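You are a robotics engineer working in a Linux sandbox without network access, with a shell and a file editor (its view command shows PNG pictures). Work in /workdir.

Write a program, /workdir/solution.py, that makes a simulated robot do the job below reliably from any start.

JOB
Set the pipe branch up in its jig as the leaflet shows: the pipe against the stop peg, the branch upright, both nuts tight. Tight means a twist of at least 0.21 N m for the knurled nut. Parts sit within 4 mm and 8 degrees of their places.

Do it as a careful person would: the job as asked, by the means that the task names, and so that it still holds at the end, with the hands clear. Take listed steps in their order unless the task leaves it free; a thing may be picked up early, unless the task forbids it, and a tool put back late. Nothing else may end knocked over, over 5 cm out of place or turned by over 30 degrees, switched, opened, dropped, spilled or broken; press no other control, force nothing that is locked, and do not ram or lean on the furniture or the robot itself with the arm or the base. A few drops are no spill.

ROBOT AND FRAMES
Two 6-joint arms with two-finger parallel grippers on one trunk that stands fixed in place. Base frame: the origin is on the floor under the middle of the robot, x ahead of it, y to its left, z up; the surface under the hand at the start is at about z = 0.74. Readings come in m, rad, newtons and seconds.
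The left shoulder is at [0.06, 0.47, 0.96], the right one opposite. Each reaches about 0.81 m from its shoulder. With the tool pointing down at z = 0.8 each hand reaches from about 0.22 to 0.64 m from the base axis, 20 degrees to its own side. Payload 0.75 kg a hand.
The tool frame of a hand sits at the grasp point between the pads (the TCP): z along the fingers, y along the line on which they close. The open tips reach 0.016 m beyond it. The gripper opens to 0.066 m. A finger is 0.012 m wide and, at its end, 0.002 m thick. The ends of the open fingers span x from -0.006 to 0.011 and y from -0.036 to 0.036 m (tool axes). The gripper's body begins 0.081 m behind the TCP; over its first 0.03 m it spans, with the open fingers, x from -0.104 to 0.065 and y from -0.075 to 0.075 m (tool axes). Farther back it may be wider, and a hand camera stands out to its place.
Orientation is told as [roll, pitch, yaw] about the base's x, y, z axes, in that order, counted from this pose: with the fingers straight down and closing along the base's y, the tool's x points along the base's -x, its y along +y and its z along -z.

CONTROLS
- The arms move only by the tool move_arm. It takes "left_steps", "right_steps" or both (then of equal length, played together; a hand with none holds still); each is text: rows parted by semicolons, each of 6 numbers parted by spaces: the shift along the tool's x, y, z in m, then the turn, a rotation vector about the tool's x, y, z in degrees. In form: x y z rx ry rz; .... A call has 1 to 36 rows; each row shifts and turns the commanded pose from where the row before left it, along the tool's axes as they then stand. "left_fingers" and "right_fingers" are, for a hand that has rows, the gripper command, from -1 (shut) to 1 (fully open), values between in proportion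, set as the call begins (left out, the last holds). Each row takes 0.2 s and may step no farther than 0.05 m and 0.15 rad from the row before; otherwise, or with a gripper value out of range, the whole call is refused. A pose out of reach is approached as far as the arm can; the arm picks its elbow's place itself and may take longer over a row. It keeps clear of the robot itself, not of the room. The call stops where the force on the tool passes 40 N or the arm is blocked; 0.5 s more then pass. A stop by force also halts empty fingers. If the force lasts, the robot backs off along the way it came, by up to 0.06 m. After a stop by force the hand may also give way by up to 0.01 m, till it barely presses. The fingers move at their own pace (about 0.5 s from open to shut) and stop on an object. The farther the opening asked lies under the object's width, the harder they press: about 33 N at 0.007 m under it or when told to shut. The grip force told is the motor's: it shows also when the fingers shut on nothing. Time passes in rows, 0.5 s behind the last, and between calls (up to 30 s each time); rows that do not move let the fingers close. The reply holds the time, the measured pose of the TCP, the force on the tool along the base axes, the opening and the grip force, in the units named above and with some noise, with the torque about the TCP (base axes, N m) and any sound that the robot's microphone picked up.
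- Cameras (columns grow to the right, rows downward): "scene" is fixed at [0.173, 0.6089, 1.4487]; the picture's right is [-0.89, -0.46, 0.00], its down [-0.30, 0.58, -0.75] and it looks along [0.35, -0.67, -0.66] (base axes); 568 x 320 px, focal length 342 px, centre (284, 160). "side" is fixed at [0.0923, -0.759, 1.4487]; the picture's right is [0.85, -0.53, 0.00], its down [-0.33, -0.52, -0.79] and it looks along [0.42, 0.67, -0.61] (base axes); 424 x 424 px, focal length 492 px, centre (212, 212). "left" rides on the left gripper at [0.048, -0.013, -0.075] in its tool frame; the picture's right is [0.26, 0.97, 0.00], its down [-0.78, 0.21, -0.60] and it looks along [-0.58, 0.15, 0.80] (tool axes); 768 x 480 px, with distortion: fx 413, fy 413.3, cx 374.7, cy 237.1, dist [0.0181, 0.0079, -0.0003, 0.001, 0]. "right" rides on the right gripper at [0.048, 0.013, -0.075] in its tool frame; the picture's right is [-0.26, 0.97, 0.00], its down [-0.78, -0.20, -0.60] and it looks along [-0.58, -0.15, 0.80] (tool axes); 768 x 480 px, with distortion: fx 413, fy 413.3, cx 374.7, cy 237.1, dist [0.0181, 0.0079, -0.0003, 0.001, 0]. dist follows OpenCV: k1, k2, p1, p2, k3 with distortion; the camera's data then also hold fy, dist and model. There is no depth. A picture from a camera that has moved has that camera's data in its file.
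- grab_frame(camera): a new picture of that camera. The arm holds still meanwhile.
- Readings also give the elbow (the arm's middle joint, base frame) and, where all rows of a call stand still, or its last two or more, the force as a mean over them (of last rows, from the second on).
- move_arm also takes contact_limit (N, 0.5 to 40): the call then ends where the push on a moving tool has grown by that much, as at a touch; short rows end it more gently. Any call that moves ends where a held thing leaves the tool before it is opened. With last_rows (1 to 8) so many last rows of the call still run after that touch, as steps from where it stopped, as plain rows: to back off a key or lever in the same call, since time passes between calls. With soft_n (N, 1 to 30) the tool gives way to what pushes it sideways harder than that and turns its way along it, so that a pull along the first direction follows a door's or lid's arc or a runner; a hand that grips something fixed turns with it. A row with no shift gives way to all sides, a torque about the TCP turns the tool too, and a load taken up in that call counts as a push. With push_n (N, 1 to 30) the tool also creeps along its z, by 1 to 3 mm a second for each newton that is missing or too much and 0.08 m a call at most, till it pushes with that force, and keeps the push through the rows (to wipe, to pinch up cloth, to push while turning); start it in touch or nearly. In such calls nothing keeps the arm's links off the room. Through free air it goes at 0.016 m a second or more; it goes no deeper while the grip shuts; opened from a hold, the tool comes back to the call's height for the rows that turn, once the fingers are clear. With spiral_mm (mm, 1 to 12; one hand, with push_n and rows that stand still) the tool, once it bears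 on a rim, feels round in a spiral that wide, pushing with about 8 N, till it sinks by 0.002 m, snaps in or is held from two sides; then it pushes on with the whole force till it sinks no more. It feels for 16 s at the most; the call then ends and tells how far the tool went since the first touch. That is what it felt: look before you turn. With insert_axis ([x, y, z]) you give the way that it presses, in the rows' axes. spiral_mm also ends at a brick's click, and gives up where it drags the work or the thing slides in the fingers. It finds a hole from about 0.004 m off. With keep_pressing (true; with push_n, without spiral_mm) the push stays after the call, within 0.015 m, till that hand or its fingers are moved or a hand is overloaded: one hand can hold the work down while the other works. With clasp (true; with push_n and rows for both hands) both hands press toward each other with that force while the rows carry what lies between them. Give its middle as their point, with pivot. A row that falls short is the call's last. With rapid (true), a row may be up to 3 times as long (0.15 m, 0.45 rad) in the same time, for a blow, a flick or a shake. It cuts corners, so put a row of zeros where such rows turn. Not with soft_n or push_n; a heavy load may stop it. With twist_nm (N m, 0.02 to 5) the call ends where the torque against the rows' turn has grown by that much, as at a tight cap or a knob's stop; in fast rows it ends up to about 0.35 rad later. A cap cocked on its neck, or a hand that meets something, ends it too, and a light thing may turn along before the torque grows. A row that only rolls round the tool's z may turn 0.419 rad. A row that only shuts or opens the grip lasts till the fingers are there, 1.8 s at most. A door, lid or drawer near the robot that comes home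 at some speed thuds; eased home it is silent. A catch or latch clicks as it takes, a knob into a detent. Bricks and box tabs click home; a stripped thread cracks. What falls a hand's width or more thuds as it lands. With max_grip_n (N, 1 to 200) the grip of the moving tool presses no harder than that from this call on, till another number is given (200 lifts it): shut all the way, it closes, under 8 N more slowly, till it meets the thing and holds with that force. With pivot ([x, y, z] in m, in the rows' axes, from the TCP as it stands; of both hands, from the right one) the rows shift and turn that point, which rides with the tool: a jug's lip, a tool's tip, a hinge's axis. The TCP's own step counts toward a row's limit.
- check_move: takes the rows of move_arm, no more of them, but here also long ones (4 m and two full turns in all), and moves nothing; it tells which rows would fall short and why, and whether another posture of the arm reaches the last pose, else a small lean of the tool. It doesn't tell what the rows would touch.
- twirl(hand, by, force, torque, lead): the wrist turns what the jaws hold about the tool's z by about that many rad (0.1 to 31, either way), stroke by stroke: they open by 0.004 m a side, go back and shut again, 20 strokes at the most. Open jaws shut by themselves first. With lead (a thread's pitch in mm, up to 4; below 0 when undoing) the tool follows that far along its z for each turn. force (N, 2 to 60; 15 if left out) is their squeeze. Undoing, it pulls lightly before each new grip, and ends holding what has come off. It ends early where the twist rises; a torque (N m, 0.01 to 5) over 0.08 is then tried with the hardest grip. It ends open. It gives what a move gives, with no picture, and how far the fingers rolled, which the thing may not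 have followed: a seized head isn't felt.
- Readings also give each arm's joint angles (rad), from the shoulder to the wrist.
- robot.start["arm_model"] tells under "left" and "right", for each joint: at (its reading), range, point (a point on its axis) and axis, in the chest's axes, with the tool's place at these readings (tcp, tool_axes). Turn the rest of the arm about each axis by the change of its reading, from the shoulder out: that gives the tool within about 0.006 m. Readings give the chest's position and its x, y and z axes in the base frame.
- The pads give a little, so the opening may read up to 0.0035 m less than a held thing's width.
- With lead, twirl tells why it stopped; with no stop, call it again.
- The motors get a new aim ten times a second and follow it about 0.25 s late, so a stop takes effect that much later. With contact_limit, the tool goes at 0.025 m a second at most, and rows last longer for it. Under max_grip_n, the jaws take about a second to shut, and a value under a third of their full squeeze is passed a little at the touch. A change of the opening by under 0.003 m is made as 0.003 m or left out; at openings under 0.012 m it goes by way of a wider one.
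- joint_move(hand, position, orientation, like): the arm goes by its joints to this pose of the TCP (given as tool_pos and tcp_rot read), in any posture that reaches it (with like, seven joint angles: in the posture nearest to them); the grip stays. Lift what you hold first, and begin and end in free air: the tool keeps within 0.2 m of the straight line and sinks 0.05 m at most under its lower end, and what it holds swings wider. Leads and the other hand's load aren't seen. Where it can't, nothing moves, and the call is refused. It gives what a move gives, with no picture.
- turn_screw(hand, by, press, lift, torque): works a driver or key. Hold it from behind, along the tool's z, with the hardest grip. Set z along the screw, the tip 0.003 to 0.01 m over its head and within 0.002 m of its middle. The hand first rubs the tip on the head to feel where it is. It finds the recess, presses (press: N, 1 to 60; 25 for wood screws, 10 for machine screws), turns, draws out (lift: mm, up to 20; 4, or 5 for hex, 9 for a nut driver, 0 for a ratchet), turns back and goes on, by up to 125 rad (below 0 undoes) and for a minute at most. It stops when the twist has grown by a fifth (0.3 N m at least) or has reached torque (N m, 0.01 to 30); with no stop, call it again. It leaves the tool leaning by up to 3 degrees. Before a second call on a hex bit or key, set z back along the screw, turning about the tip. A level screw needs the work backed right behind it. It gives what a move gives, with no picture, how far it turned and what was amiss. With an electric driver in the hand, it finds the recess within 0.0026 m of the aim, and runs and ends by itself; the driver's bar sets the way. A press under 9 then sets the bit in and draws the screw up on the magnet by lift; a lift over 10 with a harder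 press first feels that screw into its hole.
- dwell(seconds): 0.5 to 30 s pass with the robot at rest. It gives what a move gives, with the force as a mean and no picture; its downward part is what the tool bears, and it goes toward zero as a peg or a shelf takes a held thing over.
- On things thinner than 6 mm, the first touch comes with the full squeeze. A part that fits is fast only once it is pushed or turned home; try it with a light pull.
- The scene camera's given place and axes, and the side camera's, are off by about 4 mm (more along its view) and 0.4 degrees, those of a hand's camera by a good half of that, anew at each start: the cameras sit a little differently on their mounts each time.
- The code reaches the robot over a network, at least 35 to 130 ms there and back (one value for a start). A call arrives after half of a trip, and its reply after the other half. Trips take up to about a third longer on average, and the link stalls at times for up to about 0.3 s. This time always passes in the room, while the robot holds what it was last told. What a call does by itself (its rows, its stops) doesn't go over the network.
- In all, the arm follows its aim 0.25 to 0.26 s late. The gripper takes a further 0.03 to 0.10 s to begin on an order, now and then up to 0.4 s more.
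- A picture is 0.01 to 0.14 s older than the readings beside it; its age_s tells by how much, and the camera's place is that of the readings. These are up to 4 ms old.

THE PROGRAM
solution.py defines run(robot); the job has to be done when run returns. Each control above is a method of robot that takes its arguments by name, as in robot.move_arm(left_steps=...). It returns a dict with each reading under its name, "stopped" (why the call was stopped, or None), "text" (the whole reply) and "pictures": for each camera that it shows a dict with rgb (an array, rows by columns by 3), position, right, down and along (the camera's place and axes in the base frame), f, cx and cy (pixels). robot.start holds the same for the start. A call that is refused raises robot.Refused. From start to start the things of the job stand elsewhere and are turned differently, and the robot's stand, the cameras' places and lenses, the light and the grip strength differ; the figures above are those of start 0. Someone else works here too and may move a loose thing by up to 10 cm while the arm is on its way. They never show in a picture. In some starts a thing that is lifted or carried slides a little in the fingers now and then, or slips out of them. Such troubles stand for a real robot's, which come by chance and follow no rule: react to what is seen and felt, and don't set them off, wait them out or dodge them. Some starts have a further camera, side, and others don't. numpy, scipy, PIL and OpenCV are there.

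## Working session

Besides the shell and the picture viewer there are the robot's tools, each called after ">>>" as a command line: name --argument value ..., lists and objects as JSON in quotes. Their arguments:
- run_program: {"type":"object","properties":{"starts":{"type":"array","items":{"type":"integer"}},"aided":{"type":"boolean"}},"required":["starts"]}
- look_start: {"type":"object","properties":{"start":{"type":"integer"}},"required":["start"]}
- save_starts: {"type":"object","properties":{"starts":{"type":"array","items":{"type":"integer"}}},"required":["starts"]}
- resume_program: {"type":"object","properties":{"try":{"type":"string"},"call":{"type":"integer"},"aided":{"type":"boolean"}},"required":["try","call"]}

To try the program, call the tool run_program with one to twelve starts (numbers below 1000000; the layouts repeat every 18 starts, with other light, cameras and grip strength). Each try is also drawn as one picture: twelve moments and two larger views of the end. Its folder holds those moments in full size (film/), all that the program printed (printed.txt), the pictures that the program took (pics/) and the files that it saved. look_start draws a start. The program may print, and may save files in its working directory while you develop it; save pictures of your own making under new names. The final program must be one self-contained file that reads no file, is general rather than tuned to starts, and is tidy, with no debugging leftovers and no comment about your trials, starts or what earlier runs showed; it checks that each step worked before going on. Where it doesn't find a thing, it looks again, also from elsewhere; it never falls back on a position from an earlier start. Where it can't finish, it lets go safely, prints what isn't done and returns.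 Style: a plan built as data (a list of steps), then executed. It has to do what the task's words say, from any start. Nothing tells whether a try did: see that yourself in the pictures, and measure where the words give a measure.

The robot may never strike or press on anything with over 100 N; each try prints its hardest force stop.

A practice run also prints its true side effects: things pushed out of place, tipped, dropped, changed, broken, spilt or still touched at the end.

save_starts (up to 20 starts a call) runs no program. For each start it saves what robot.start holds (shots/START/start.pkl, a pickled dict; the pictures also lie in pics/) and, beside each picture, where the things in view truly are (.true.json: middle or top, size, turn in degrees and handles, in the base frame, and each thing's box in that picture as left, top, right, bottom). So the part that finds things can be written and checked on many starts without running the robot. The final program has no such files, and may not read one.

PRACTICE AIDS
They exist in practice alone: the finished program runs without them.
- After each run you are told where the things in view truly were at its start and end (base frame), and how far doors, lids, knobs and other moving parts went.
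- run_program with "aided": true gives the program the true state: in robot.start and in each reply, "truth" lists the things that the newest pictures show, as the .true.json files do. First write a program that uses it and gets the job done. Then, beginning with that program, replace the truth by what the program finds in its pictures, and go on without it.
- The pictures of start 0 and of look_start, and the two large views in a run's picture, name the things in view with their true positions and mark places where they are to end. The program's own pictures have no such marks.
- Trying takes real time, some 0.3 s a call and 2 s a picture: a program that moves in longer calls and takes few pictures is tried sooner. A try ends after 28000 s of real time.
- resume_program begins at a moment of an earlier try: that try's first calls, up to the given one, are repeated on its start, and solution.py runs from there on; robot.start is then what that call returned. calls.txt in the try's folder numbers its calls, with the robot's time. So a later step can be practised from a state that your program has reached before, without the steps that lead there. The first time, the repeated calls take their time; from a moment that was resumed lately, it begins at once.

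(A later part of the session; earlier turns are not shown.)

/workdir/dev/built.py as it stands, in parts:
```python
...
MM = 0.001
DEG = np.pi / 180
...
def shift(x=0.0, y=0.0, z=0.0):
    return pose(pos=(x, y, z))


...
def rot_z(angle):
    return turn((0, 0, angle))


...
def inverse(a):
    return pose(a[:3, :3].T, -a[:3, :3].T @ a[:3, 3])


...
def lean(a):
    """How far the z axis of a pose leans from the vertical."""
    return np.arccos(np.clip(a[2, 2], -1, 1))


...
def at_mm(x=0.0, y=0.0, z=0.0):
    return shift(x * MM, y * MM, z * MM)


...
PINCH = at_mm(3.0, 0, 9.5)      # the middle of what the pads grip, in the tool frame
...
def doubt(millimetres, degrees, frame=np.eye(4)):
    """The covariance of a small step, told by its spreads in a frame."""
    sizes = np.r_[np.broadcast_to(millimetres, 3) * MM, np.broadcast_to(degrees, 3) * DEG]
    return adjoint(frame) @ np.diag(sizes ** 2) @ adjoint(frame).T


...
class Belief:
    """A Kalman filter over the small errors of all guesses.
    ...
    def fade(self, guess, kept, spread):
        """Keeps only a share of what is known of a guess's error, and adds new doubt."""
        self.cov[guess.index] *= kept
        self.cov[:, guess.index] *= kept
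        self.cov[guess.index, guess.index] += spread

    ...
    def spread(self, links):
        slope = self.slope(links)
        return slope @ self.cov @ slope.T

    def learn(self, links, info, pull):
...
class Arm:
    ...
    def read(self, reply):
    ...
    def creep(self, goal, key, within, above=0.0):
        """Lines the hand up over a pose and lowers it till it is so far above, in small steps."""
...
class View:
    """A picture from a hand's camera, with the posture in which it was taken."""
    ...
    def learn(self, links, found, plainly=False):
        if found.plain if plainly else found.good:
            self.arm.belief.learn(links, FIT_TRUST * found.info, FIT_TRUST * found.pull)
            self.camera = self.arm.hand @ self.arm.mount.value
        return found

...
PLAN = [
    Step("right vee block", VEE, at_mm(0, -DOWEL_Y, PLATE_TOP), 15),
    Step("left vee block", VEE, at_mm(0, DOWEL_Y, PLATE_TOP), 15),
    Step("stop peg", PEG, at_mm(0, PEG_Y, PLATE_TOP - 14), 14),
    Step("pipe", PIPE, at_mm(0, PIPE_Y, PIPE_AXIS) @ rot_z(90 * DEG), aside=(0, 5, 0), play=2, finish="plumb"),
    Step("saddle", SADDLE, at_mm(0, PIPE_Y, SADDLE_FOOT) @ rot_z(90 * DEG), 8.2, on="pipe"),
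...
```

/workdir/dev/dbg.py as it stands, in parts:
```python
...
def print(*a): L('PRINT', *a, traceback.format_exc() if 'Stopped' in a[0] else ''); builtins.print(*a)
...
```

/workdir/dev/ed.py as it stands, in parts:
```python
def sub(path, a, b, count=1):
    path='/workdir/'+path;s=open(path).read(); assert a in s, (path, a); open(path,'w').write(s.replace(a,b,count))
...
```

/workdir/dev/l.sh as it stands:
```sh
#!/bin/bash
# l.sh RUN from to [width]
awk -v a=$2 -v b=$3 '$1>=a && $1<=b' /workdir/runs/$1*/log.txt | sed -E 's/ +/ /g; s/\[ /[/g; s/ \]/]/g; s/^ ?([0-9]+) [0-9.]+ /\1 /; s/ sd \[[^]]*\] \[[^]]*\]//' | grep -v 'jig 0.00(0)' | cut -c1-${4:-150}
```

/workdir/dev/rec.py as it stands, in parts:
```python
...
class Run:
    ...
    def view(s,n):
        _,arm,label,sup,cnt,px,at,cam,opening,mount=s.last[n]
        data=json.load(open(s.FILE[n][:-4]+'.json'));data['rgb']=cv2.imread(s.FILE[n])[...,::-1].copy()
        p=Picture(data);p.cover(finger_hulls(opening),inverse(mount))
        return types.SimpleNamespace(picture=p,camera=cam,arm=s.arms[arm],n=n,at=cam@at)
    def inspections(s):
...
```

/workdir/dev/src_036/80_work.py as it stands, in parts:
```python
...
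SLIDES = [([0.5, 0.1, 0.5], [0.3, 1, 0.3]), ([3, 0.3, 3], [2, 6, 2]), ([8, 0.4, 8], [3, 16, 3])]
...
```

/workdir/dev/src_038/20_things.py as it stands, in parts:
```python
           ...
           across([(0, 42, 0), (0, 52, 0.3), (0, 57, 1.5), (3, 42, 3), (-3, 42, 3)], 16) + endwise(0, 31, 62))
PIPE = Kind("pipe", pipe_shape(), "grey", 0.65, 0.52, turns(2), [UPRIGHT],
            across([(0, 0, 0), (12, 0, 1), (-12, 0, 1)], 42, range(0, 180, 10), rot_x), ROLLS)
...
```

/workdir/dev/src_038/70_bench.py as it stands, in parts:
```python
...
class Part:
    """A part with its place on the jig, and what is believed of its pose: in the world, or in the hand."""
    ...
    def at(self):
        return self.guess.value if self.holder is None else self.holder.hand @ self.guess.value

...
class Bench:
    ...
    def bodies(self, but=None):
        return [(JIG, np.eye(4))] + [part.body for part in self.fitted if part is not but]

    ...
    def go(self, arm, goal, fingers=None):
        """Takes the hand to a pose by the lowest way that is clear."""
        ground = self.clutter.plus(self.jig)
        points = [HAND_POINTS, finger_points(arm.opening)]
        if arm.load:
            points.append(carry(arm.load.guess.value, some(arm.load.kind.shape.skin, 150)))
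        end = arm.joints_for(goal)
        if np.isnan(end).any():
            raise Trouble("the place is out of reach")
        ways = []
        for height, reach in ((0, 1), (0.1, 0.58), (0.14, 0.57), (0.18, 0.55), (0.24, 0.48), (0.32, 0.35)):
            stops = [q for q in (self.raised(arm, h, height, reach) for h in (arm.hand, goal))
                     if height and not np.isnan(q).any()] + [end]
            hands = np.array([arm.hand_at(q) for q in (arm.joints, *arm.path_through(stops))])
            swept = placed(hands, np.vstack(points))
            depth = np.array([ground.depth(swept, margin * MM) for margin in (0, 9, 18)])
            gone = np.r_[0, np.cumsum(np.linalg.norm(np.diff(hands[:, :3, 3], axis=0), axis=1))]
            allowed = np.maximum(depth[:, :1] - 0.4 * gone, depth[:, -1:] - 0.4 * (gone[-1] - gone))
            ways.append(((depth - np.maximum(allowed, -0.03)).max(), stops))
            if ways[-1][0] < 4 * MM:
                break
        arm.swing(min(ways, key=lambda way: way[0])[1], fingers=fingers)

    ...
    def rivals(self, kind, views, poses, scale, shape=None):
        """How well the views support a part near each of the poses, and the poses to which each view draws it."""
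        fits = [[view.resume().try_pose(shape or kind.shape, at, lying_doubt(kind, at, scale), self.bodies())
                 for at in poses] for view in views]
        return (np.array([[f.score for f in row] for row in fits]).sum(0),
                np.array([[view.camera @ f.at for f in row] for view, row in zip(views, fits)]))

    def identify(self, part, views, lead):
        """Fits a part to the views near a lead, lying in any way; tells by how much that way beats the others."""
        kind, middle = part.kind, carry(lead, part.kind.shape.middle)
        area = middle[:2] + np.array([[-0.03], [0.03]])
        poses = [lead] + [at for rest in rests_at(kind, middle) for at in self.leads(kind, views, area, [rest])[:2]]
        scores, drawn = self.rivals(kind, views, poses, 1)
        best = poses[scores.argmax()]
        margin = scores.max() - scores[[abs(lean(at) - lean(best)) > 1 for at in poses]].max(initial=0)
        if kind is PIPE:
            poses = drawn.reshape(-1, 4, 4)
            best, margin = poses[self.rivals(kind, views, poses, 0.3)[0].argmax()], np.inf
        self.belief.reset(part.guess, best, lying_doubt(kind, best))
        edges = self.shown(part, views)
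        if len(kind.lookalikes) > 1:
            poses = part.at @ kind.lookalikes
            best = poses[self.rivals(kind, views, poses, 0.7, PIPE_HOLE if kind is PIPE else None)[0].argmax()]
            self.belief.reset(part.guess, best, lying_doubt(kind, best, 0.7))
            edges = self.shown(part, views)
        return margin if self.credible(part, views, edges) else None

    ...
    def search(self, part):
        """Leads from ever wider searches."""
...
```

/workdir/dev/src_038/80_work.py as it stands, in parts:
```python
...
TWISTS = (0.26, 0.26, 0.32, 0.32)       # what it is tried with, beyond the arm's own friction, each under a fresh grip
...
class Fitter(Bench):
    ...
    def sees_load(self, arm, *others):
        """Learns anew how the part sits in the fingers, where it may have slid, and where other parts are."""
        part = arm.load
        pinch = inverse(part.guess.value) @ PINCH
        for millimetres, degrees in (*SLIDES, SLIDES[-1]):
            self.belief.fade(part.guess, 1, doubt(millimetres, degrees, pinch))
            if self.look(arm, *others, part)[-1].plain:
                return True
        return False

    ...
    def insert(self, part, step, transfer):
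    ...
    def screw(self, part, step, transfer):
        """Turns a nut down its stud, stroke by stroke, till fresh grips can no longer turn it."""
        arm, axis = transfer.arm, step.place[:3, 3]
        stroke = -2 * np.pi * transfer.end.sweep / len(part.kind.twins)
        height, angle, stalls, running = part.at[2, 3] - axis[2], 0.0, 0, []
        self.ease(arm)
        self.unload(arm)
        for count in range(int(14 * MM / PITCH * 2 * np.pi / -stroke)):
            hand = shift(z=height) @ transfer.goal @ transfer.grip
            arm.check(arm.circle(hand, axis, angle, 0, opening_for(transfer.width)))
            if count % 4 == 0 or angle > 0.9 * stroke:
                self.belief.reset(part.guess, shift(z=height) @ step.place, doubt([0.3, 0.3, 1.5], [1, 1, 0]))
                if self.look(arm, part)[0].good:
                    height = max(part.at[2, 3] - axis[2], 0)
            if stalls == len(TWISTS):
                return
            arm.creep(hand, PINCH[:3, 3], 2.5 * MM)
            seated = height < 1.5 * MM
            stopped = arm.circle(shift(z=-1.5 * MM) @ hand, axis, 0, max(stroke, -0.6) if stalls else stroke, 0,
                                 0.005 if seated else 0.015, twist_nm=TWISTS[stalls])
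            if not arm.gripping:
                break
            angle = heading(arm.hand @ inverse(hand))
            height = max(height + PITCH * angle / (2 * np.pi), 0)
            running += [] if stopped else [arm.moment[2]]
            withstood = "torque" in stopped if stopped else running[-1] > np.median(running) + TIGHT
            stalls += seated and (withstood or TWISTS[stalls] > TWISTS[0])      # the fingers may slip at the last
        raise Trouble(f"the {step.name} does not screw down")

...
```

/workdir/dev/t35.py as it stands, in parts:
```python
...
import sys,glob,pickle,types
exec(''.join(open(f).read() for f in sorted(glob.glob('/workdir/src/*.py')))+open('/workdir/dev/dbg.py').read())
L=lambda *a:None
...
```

```bash
cd /workdir; dev/l.sh 038_start51 224 250 190 | grep -v -E '\] jig|inch'; python dev/ov.py 038_start51 228 232 238
```

```text
224 [224] stop peg 0.69(86) step [1.1 0.6 -1.3] [-0.7 0.5 0.] -> [0.4 -128.5 1.6] h-89.8 l0.5
224 SITS True [0.4 -128.5 1.6] h-89.8 l0.5 | truth stop peg [0. -129. 33.] err [0.6 0.3 -0.5] yaw 16.0 tilt 0
224 ===== STEP 3 pipe (real 439 s, cpu 77 s)
224 inspect pipe [-133.2 -343.7 21.2] h76.8 l0.0
225 go right [-180.3 -283. 247.1] tilt0 roll0 -> [-179.2 -281.4 247.6] tilt0 roll0 lag [-2.8 -1.2 5.6] F [4.5 1.8 0.2] w 65.9 q [17.5 -19.3 122.1 0.3 78.5 53.8]
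227 go right [-232. -384.1 234.6] tilt8 roll0 -> [-232.8 -383.4 234.2] tilt8 roll0 lag [0.9 -0.4 3.3] F [3.8 0.4 1.9] w 65.9 q [-13.5 -36. 136.9 6.4 75.5 -48.5]
228 [226] pipe 0.41(206) step [-2. 2.6 -1.] [9.7 0.2 -0.1] -> [-130.6 -336. 13.8] h77.3 l29.4
228 [228] pipe 0.37(227) step [2.2 -1.9 1.3] [-0.7 -0.1 0.] -> [-129.5 -335. 14.2] h77.3 l29.0
228 [226] pipe 0.44(191) step [-0.5 0.8 -1.2] [13.9 -0. -0.2] -> [-130.7 -335.1 14.4] h77.1 l78.9
228 [228] pipe 0.40(215) step [1.4 -0.9 2.4] [0.9 -0. 0.2] -> [-129.4 -334.6 14.2] h77.2 l79.3
228 credible True edges 0.64
228 inspected True [-129.4 -334.6 14.2] h77.2 l79.3 | truth drilled pipe [-123. -293. 21.] err [-6.4 -41.6 -6.8] yaw 77.0 tilt 0
228 PLAN right relay c18.6 w42 [-129.4 -334.6 14.2] tilt24 roll-19 > [-0. 8.9 57.9] tilt25 roll20 goal [0. 8.9 57.9] h90.0 l40.0
228 PICK
229 go right [-111.7 -357.2 78.] tilt24 roll-19 -> [-110.8 -356.2 78.1] tilt24 roll-19 lag [5.3 -0.5 1.7] F [-4.3 0.1 1.3] w 55.8 q [-10.8 19. 116.8 17.9 65.3 83.6]
230 [230] pipe 0.46(295) step [-1.2 7.1 -0.9] [-1.5 0.3 -0.2] -> [-131.6 -335.4 19.3] h77.0 l77.7
231 glide to [-124.6 -344.6 47.] tilt23 roll-18 -> [-121.6 -345.2 48.8] tilt22 roll-17 lag [-1.5 1.5 -1.] F [1. -1.8 2.4] w 55.8
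232 [232] pipe 0.52(330) step [0.1 1.5 -0.] [1.4 -0.2 0.4] -> [-131.8 -335.3 20.3] h77.3 l78.8
233 hover 6 over [-131.8 -335.3 20.3] tilt24 roll-19 -> [-125.8 -336.1 27.9] tilt23 roll-17 lag [-1.2 1.5 -1.5] F [1.7 -1. 1.5] w 55.8 miss -2 4 5 5 -4 -5
235 crept 0.7 -0.8
236 fingers 0 grip 23.7 -> [-132.3 -334.8 18.8] tilt24 roll-19 lag [-0.5 0.2 1.1] F [0.1 -0.5 6.7] w 42.5
237 glide to [-132.3 -334.8 58.8] tilt24 roll-19 -> [-129.4 -336.4 59.] tilt23 roll-18 lag [9. -0.5 14.8] F [-0.4 -0.6 -9.] w 42.5
238 [238] pipe 0.64(285) step [-0. -0. -0.] [0.3 0. -0.] -> [-127.8 -337.4 61.8] h70.0 l81.8
238 load True [-127.8 -337.4 61.8] h70.0 l81.8 | truth drilled pipe [-123. -295. 50.] err [-4.8 -42.4 11.8] yaw 82.0 tilt 15
238 SET_DOWN
238 BRING
239 STOPPED stopped in row 4 (right hand): the held thing left the tool; the commanded pose is now the measured one
240 settle -> [-121.8 -337.4 155.3] tilt23 roll-18 lag [4.7 -0.4 8.7] F [-0.3 0.3 -1.4] w 0.0
240 !! go: the right arm was stopped: stopped in row 4 (right hand): the held thing left the tool; the commanded pose is now the measured one
240 !! bring: the right arm was stopped: stopped in row 4 (right hand): the held thing left the tool; the commanded pose is now the measured one
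240 !! set_down: the right arm was stopped: stopped in row 4 (right hand): the held thing left the tool; the commanded pose is now the measured one
240 FREE_HAND
241 fingers None grip 18.7 -> [-121.8 -337.4 155.3] tilt23 roll-18 lag [4.4 -0.4 8.5] F [-0.7 0.4 -0.6] w 0.0
241 LET_GO
242 fingers 0.066 grip 0.1 -> [-121.3 -337.4 156.1] tilt23 roll-18 lag [3.9 -0.3 8.1] F [0.7 0. -1.2] w 65.9
243 glide to [-114.4 -346.8 183.8] tilt23 roll-18 -> [-113.9 -346.6 184.] tilt22 roll-17 lag [4. -2.3 12.9] F [-0.2 0.6 -2.8] w 65.9
244 glide to [-107.1 -355.8 221.7] tilt22 roll-17 -> [-106.7 -356.7 221.5] tilt23 roll-17 lag [1.8 -0.9 13.6] F [-0.3 0.4 -3.8] w 65.9
244 inspect pipe [-121.2 -338.3 158.1] h70.2 l81.0
245 go right [-194.2 -260.4 371.4] tilt8 roll0 -> [-194.3 -261.6 370.8] tilt8 roll-0 lag [-2.4 -0.3 10.4] F [0.1 -0.1 -3.1] w 65.9 q [29.3 -23.2 102. -7.1 99.7 63.6]
247 go right [-219.4 -380.3 371.4] tilt8 roll0 -> [-221.2 -380.1 371.3] tilt8 roll0 lag [-2.5 1.2 3.8] F [3.6 0.1 2.1] w 65.9 q [-12. -33.1 108.8 6.4 100.3 -45.2]
248 [246] pipe 0.56(110) step [3. 2. -2.2] [0.1 0.4 0.1] -> [-136.8 -303.3 17.7] h-98.9 l9.3
248 [248] pipe 0.58(147) step [-2.4 -1. 0.3] [-0.5 -0.1 -0.] -> [-137.1 -301.9 18.5] h-99.0 l9.5
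248 [246] pipe 0.69(100) step [-0.8 0. -1.2] [-6.5 -2.6 1.6] -> [-136.5 -301. 18.7] h-99.6 l44.4
248 [248] pipe 0.66(153) step [0.3 0.5 2.7] [-0.4 0.7 -0.4] -> [-137.5 -300.8 20.7] h-99.8 l44.1
248 credible True edges 1.03
248 inspected True [-137.5 -300.8 20.7] h-99.8 l44.1 | truth drilled pipe [-138. -301. 22.] err [0.5 0.2 -1.3] yaw 80.0 tilt 44
248 PLAN right final c14.1 w42 [-139.5 -312.6 20.7] tilt20 roll-14 > [0. 10.9 57.9] tilt33 roll30 goal [0. -1.1 57.9] h90.0 l0.0
248 PICK
249 go right [-152.8 -292.4 86.4] tilt20 roll-14 -> [-152.4 -291.4 87.] tilt20 roll-14 lag [0. 0.3 -1.2] F [0.7 1. 1.9] w 55.8 q [29.9 2.5 138.9 -30.8 43.5 -24.6]
250 [250] pipe 0.70(305) step [0.9 0.6 0.4] [-0.8 0. 0.1] -> [-137.5 -301.6 21.2] h-99.7 l43.3
```

View /workdir/v/a.png

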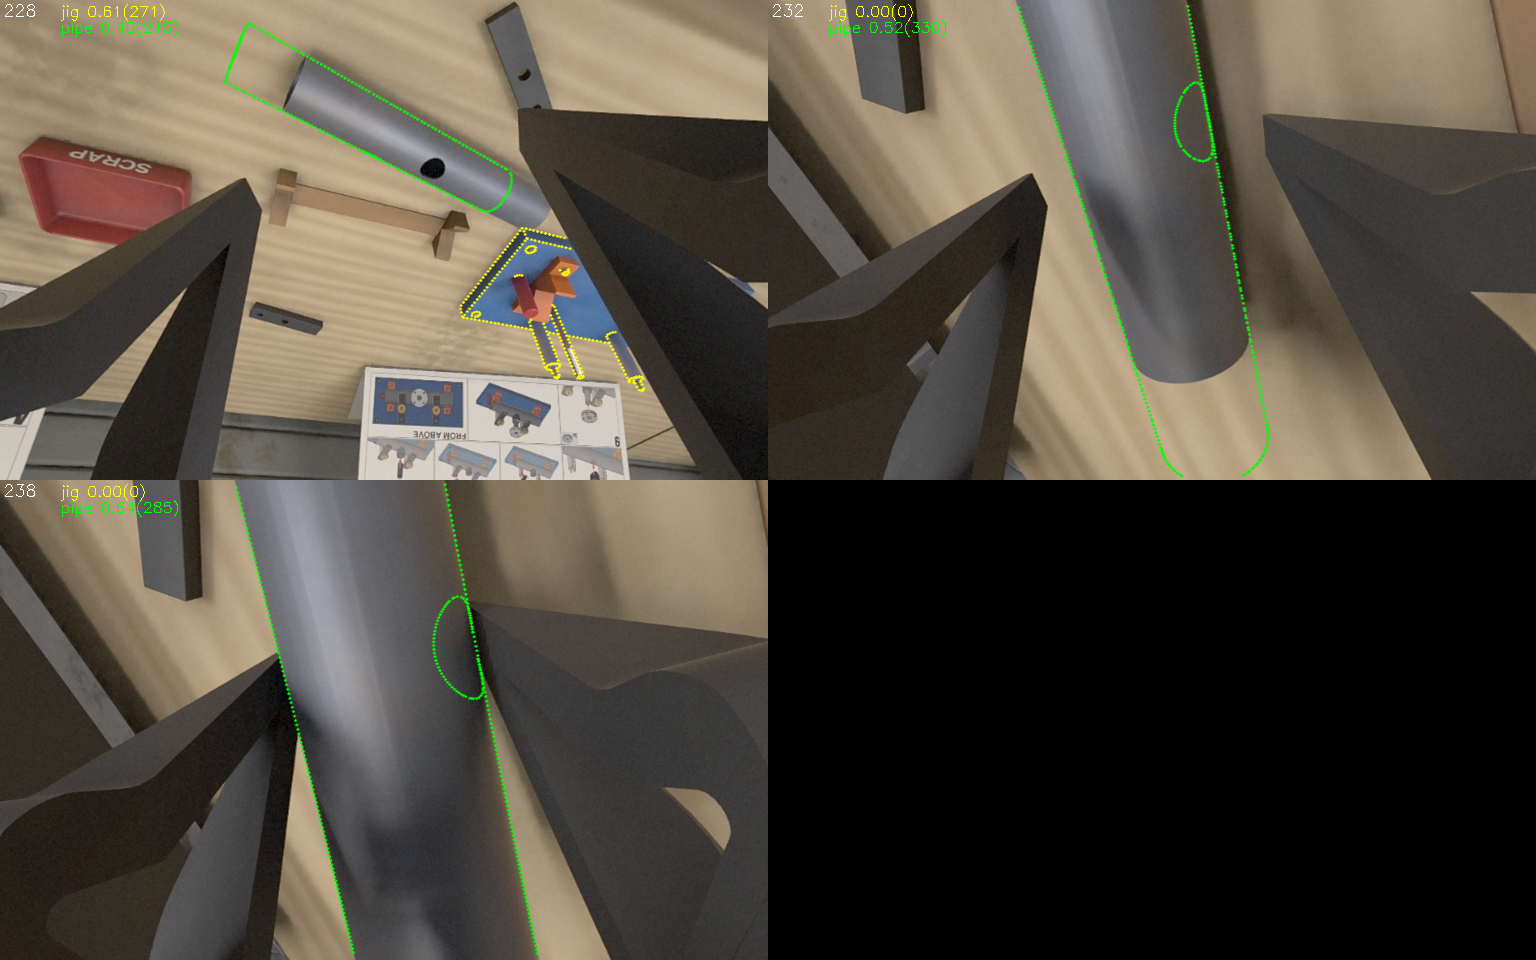

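```bash
cd /workdir/dev; cat > /tmp/e.py <<'E'
import sys; sys.path.insert(0,'/workdir/dev')
from ed import *
sub('src/70_bench.py','''            poses = drawn.reshape(-1, 4, 4)
            best, margin = poses[self.rivals(kind, views, poses, 0.3)[0].argmax()], np.inf
''','''            best, margin = self.ends_of_pipe(views, drawn), np.inf
''')
sub('src/70_bench.py','''    def identify(self''','''    def ends_of_pipe(self, views, drawn):
        """The best of the poses to which single views drew the pipe, or of others along its axis."""
        def best_of(poses):
            return poses[self.rivals(PIPE, views, poses, 0.3)[0].argmax()]

        slid = [best_of(drawn.reshape(-1, 4, 4))] @ np.array([at_mm(x) for x in range(-72, 73, 18)])
        scores, drawn = self.rivals(PIPE, views, slid, 1)
        return best_of(np.vstack([slid[[4]], *drawn[:, np.argsort(-scores)[:2]]]))

    def identify(self''')
sub('src/70_bench.py','''        area = middle[:2] + np.array([[-0.03], [0.03]])''','''        area = middle[:2] + np.array([[-1], [1]]) * max(0.03, 0.55 * kind.shape.radius)''')
sub('src/20_things.py','"grey", 0.65, 0.52','"grey", 0.68, 0.52')
sub('src/70_bench.py','''            ways.append(((depth - np.maximum(allowed, -0.03)).max(), stops))''','''            fall = max(height - 0.18, 0) * bool(arm.load)
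            ways.append(((depth - np.maximum(allowed, -0.03)).max() + 0.15 * fall, stops))''')
sub('src/80_work.py','''        pinch = inverse(part.guess.value) @ PINCH
        for millimetres, degrees in (*SLIDES, SLIDES[-1]):
            self.belief.fade(part.guess, 1, doubt(millimetres, degrees, pinch))''','''        pinch, roll = inverse(part.guess.value) @ PINCH, doubt(0, [5 * (part.kind is PIPE), 0, 0])
        for millimetres, degrees in (*SLIDES, SLIDES[-1]):
            self.belief.fade(part.guess, 1, doubt(millimetres, degrees, pinch) + roll)''')
sub('src/80_work.py','''            if stalls == len(TWISTS):
                return
            arm.creep(hand, PINCH[:3, 3], 2.5 * MM)
            seated = height < 1.5 * MM
''','''            if stalls >= len(TWISTS):
                return
            arm.creep(hand, PINCH[:3, 3], 2.5 * MM)
            seated, twist = height < 1.5 * MM, TWISTS[int(stalls)]
''')
sub('src/80_work.py','twist_nm=TWISTS[stalls])','twist_nm=twist)')
sub('src/80_work.py','''            stalls += seated and (withstood or TWISTS[stalls] > TWISTS[0])      # the fingers may slip at the last''','''            stalls += seated * (1 if withstood else 0.5 * (twist > TWISTS[0]))      # the fingers may slip at the last''')
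E
python /tmp/e.py
cat > t37.py <<'E'
"""pipe identification from shifted leads"""
from rec import *
class V:
    def __init__(s,v): s.__dict__.update(v.__dict__)
    def resume(s): return s
    match=View.match
    def try_pose(s,shape,at,spread,screens=()): return s.match(shape,inverse(s.camera)@at,spread+doubt(0.8,0.2),screens)
class B(Bench):
    def __init__(s): s.fitted=[];s.arms=[];s.belief=Belief()
    def shown(s,part,views):
        for v in views:
            f=v.match(part.kind.shape,inverse(v.camera)@part.at,s.belief.spread([(part.guess,np.eye(6))])+doubt(.8,.2),s.bodies())
            if f.good: s.belief.learn([(part.guess,np.eye(6))],0.1*f.info,0.1*f.pull)
        s.e=f.support;return 1
    def credible(s,*a): return True
rng=np.random.default_rng(0)
for d in sorted(d for a in sys.argv[1:] for d in glob.glob(f'/workdir/runs/{a}*')):
    R=Run(d);log=open(d+'/log.txt').read()
    for r in R.inspections():
        if r['kind']!='pipe': continue
        m=re.search(r'\n *%d .*inspected.*truth drilled pipe \[([^]]*)\].*yaw (\S+) tilt (\d+)'%r['call'],log)
        if not m: continue
        tr=np.array(m[1].split(),float)*MM;views=[V(R.view(n)) for n in r['ns']];o=[];t=time.time()
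        if np.linalg.norm([v for v in views if v.n==r['last']][0].at[:3,3]-tr)>0.06: continue
        for dx in (-55,0,45):
            b=B();b.fitted=[types.SimpleNamespace(body=(s.kind.shape,s.place)) for s in PLAN[:3]];p=Part(PIPE,np.eye(4),b.belief)
            lead=shift(*tr[:2]+rng.normal(size=2)*3*MM,0.0212)@rot_z((float(m[2])+rng.normal()*2)*DEG)@at_mm(dx)
            b.identify(p,views,lead);o.append('%4.1f/%3.0f s%.2f'%(np.linalg.norm(p.at[:3,3]-tr)*1e3,lean(p.at)/DEG,b.e))
        print(r['run'],r['call'],'tilt',m[3],' | '.join(o),'%.0fs'%((time.time()-t)/3),flush=True)
E
export OMP_NUM_THREADS=1; (timeout 550 python t37.py 038 037 > /tmp/a.txt 2>&1 &); timeout 550 python t37.py 036 029; sleep 20; cat /tmp/a.txt
```

```text
029_start19 236 tilt 1  1.6/  1 s0.70 |  1.6/  1 s0.70 |  1.6/  1 s0.70 3s
029_start21 204 tilt 0  1.1/  0 s0.64 |  1.1/  0 s0.64 |  1.1/  0 s0.64 4s
029_start22 390 tilt 0  0.9/  0 s0.64 |  0.9/  0 s0.65 |  0.9/  0 s0.64 3s
029_start22 461 tilt 1  0.8/  1 s0.62 |  0.8/  1 s0.62 |  0.8/  1 s0.62 3s
029_start23 165 tilt 4  1.1/  4 s0.64 |  1.1/  4 s0.64 |  1.1/  4 s0.64 4s
029_start23 207 tilt 7  0.5/  7 s0.66 | 19.2/ 66 s0.53 |  0.5/  7 s0.66 3s
029_start24 181 tilt 10  2.2/ 10 s0.71 |  2.2/ 10 s0.71 |  2.2/ 10 s0.71 3s
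029_start24 198 tilt 23  2.2/ 22 s0.80 |  2.3/ 22 s0.80 |  2.2/ 22 s0.80 4s
029_start27 209 tilt 0  0.6/  0 s0.64 |  0.6/  0 s0.64 |  0.6/  0 s0.64 4s
029_start28 244 tilt 3  1.5/  3 s0.78 |  1.5/  3 s0.78 |  1.5/  3 s0.78 3s
037_start43 509 tilt 8  1.0/  8 s0.58 |  1.0/  8 s0.58 |  1.0/  8 s0.58 4s
037_start43 542 tilt 67  0.5/ 69 s0.55 |  0.6/ 68 s0.54 |  0.5/ 70 s0.54 3s
037_start43 546 tilt 67  0.7/ 69 s0.53 |  0.7/ 68 s0.53 |  0.7/ 69 s0.53 3s
037_start43 596 tilt 67  0.5/ 70 s0.52 |  0.5/ 69 s0.52 |  0.5/ 69 s0.52 3s
037_start43 600 tilt 67  0.4/ 69 s0.55 |  0.4/ 69 s0.55 |  0.4/ 69 s0.55 3s
037_start43 604 tilt 67  0.6/ 69 s0.58 |  0.6/ 69 s0.58 |  0.6/ 69 s0.58 3s
037_start43 608 tilt 67  0.4/ 69 s0.49 |  0.4/ 69 s0.49 |  0.4/ 69 s0.49 3s
037_start43 638 tilt 20  0.8/ 21 s0.58 |  0.8/ 20 s0.58 |  0.8/ 20 s0.58 3s
037_start46 362 tilt 3  0.4/  3 s0.62 |  0.4/  3 s0.62 |  0.4/  3 s0.62 3s
037_start46 389 tilt 3  1.3/  3 s0.53 |  1.3/  3 s0.53 |  1.3/  3 s0.53 2s
037_start47 325 tilt 23  0.5/ 23 s0.58 |  0.5/ 23 s0.58 |  0.5/ 23 s0.59 3s
037_start47 346 tilt 23  2.3/ 23 s0.59 |  2.3/ 23 s0.60 |  2.3/ 23 s0.59 2s
037_start48 265 tilt 68  1.9/ 70 s0.67 |  1.8/ 70 s0.68 |  2.0/ 70 s0.67 5sTraceback (most recent call last):
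  File "/workdir/dev/t37.py", line 18, in <module>
    R=Run(d);log=open(d+'/log.txt').read()
  File "/workdir/dev/rec.py", line 8, in __init__
    s.d=d;s.M=pickle.load(open(d+'/marks.pkl','rb'))
                          ~~~~^^^^^^^^^^^^^^^^^^^^^
FileNotFoundError: [Errno 2] No such file or directory: '/workdir/runs/029_start29/marks.pkl'
```

```bash
cd /workdir/dev; export OMP_NUM_THREADS=1; timeout 550 python t37.py 036 035 029_start3; sleep 5; tail -n +14 /tmp/a.txt
```

```text
029_start30 190 tilt 68  1.2/ 69 s0.65 |  1.3/ 69 s0.66 |  1.2/ 69 s0.65 4s
029_start30 220 tilt 22  1.1/ 22 s0.60 |  1.1/ 22 s0.60 |  1.1/ 22 s0.60 3s
029_start30 255 tilt 24  2.0/ 24 s0.63 |  2.0/ 24 s0.63 |  2.0/ 25 s0.63 3s
029_start30 289 tilt 25  0.8/ 25 s0.61 |  0.8/ 25 s0.61 |  0.8/ 25 s0.61 3s
029_start30 321 tilt 19  0.3/ 19 s0.69 |  0.3/ 19 s0.69 |  0.3/ 19 s0.69 3s
029_start30 354 tilt 23  0.5/ 23 s0.60 |  0.5/ 23 s0.60 |  0.6/ 23 s0.61 3s
029_start30 388 tilt 15  0.9/ 15 s0.71 |  0.9/ 15 s0.71 |  1.0/ 15 s0.71 3s
029_start30 418 tilt 10 56.5/101 s0.17 | 57.2/103 s0.19 | 48.2/133 s0.17 3s
029_start31 178 tilt 0  0.5/  0 s0.56 |  0.5/  0 s0.56 |  0.5/  0 s0.56 3s
029_start32 402 tilt 3  1.1/  3 s0.65 |  1.1/  3 s0.65 |  1.1/  3 s0.65 3s
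029_start33 162 tilt 0  0.9/  0 s0.69 |  0.9/  0 s0.69 |  0.9/  0 s0.68 3s
035_start22 185 tilt 0  0.6/  0 s0.67 |  0.6/  0 s0.67 |  0.6/  0 s0.67 3s
035_start24 182 tilt 10  2.1/ 10 s0.68 |  2.1/ 10 s0.68 |  2.1/ 10 s0.68 3s
035_start24 200 tilt 23  1.6/ 22 s0.74 |  1.6/ 22 s0.74 |  1.6/ 22 s0.74 3s
035_start28 221 tilt 3  1.4/  3 s0.69 |  1.4/  3 s0.70 |  1.4/  3 s0.69 3s
035_start29 202 tilt 23  0.8/ 23 s0.58 |  0.8/ 23 s0.58 |  0.7/ 23 s0.58 4s
035_start30 171 tilt 68  1.1/ 70 s0.62 |  1.1/ 69 s0.62 |  1.2/ 70 s0.61 3s
035_start30 202 tilt 18  1.5/ 18 s0.55 |  1.5/ 18 s0.55 |  1.5/ 18 s0.55 3s
035_start32 186 tilt 3  1.3/  3 s0.60 |  1.3/  3 s0.60 |  1.3/  3 s0.60 2s
036_start34 202 tilt 0  0.4/  0 s0.70 |  0.4/  0 s0.70 |  0.4/  0 s0.69 3s
036_start35 172 tilt 0  1.3/  0 s0.64 |  1.3/  0 s0.64 |  1.3/  0 s0.64 3s
036_start35 231 tilt 41 49.9/131 s0.06 | 48.5/130 s0.06 | 48.5/130 s0.11 2s
036_start35 282 tilt 45  0.3/ 46 s0.64 |  0.3/ 46 s0.64 |  0.3/ 46 s0.64 3s
036_start35 313 tilt 19  0.2/ 19 s0.61 |  0.2/ 19 s0.61 |  0.2/ 19 s0.61 3s
036_start36 221 tilt 5  1.8/  5 s0.66 |  1.8/  5 s0.66 |  1.8/  5 s0.66 4s
036_start37 227 tilt 1  0.7/  1 s0.60 |  0.7/  1 s0.60 |  0.7/  1 s0.60 3s
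036_start38 221 tilt 0  0.7/  0 s0.69 |  0.7/  0 s0.69 |  0.7/  0 s0.68 4s
036_start38 274 tilt 1  0.7/  1 s0.67 |  0.7/  1 s0.67 |  0.7/  1 s0.67 4s
036_start39 221 tilt 0  0.9/  0 s0.66 |  0.9/  0 s0.66 |  0.9/  0 s0.66 3s
036_start40 184 tilt 0  1.1/  1 s0.66 |  1.1/  1 s0.66 |  1.1/  1 s0.66 3s
036_start41 168 tilt 4  1.0/  4 s0.68 |  1.0/  4 s0.68 |  1.0/  4 s0.68 3s
037_start48 285 tilt 1  1.9/  1 s0.68 |  2.0/  1 s0.68 |  1.9/  1 s0.68 2s
037_start49 386 tilt 0  0.7/  0 s0.49 |  0.7/  0 s0.49 |  0.8/  0 s0.49 3s
037_start49 407 tilt 10  2.2/ 11 s0.57 |  2.3/ 11 s0.57 |  2.2/ 11 s0.57 2s
037_start49 424 tilt 29  1.0/ 31 s0.58 |  1.0/ 31 s0.57 |  1.0/ 31 s0.58 3s
038_start38 204 tilt 0  0.9/  0 s0.69 |  0.9/  0 s0.69 |  0.9/  0 s0.69 4s
038_start42 208 tilt 10  2.4/  9 s0.48 |  2.4/  9 s0.48 |  2.4/  9 s0.48 4s
038_start42 225 tilt 23  1.7/ 23 s0.58 |  1.7/ 23 s0.58 |  1.7/ 23 s0.58 3s
038_start42 265 tilt 9  1.2/  8 s0.61 |  1.2/  8 s0.61 |  1.2/  9 s0.61 4s
038_start42 303 tilt 12  0.7/ 12 s0.64 |  0.7/ 12 s0.64 |  0.7/ 12 s0.64 3s
038_start42 358 tilt 0  1.0/  0 s0.61 |  1.0/  0 s0.61 |  1.0/  0 s0.62 3s
038_start44 216 tilt 0  0.7/  0 s0.58 |  0.7/  0 s0.58 |  0.7/  0 s0.58 3s
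038_start45 212 tilt 0  0.2/  1 s0.72 |  0.2/  1 s0.72 |  0.2/  1 s0.72 3s
038_start50 404 tilt 3  0.9/  3 s0.63 |  0.9/  3 s0.62 |  0.9/  3 s0.63 3s
038_start51 228 tilt 0  1.0/  1 s0.66 |  1.0/  1 s0.66 |  1.0/  1 s0.66 3s
038_start51 248 tilt 44  1.9/ 45 s0.66 |  1.9/ 45 s0.66 |  1.9/ 45 s0.66 2s
038_start52 237 tilt 0  1.0/  0 s0.72 |  1.0/  0 s0.72 |  1.0/  0 s0.72 3s
038_start53 158 tilt 0  1.3/  0 s0.65 |  1.3/  0 s0.65 |  1.3/  0 s0.65 3s
038_start54 223 tilt 5  1.4/  5 s0.46 |  1.4/  5 s0.47 |  1.4/  5 s0.46 3s
```

```bash
cd /workdir; ls; wc -l src/*; cat dev/mk.py
```

```text
dev
pics
runs
shots
solution.py
src
start0
v
   101 src/00_head.py
   181 src/10_shapes.py
    48 src/18_hand.py
   151 src/20_things.py
    64 src/25_belief.py
   205 src/30_vision.py
   337 src/40_arm.py
   103 src/45_view.py
   181 src/50_search.py
   125 src/60_plan.py
   311 src/70_bench.py
   424 src/80_work.py
    59 src/90_run.py
  2290 total
#!/usr/bin/env python
"""mk.py [extra files or NAME=VALUE ...]: builds solution.py from src plus extra dev files / settings"""
import sys,glob
code=''.join(open(f).read() for f in sorted(glob.glob('/workdir/src/*.py')))
for f in sys.argv[1:]: code+='\n\n'+(f if '=' in f else open(f).read())+'\n'
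open('/workdir/solution.py','w').write(code)
compile(code,'solution.py','exec')
print(len(code.splitlines()),'lines')
```

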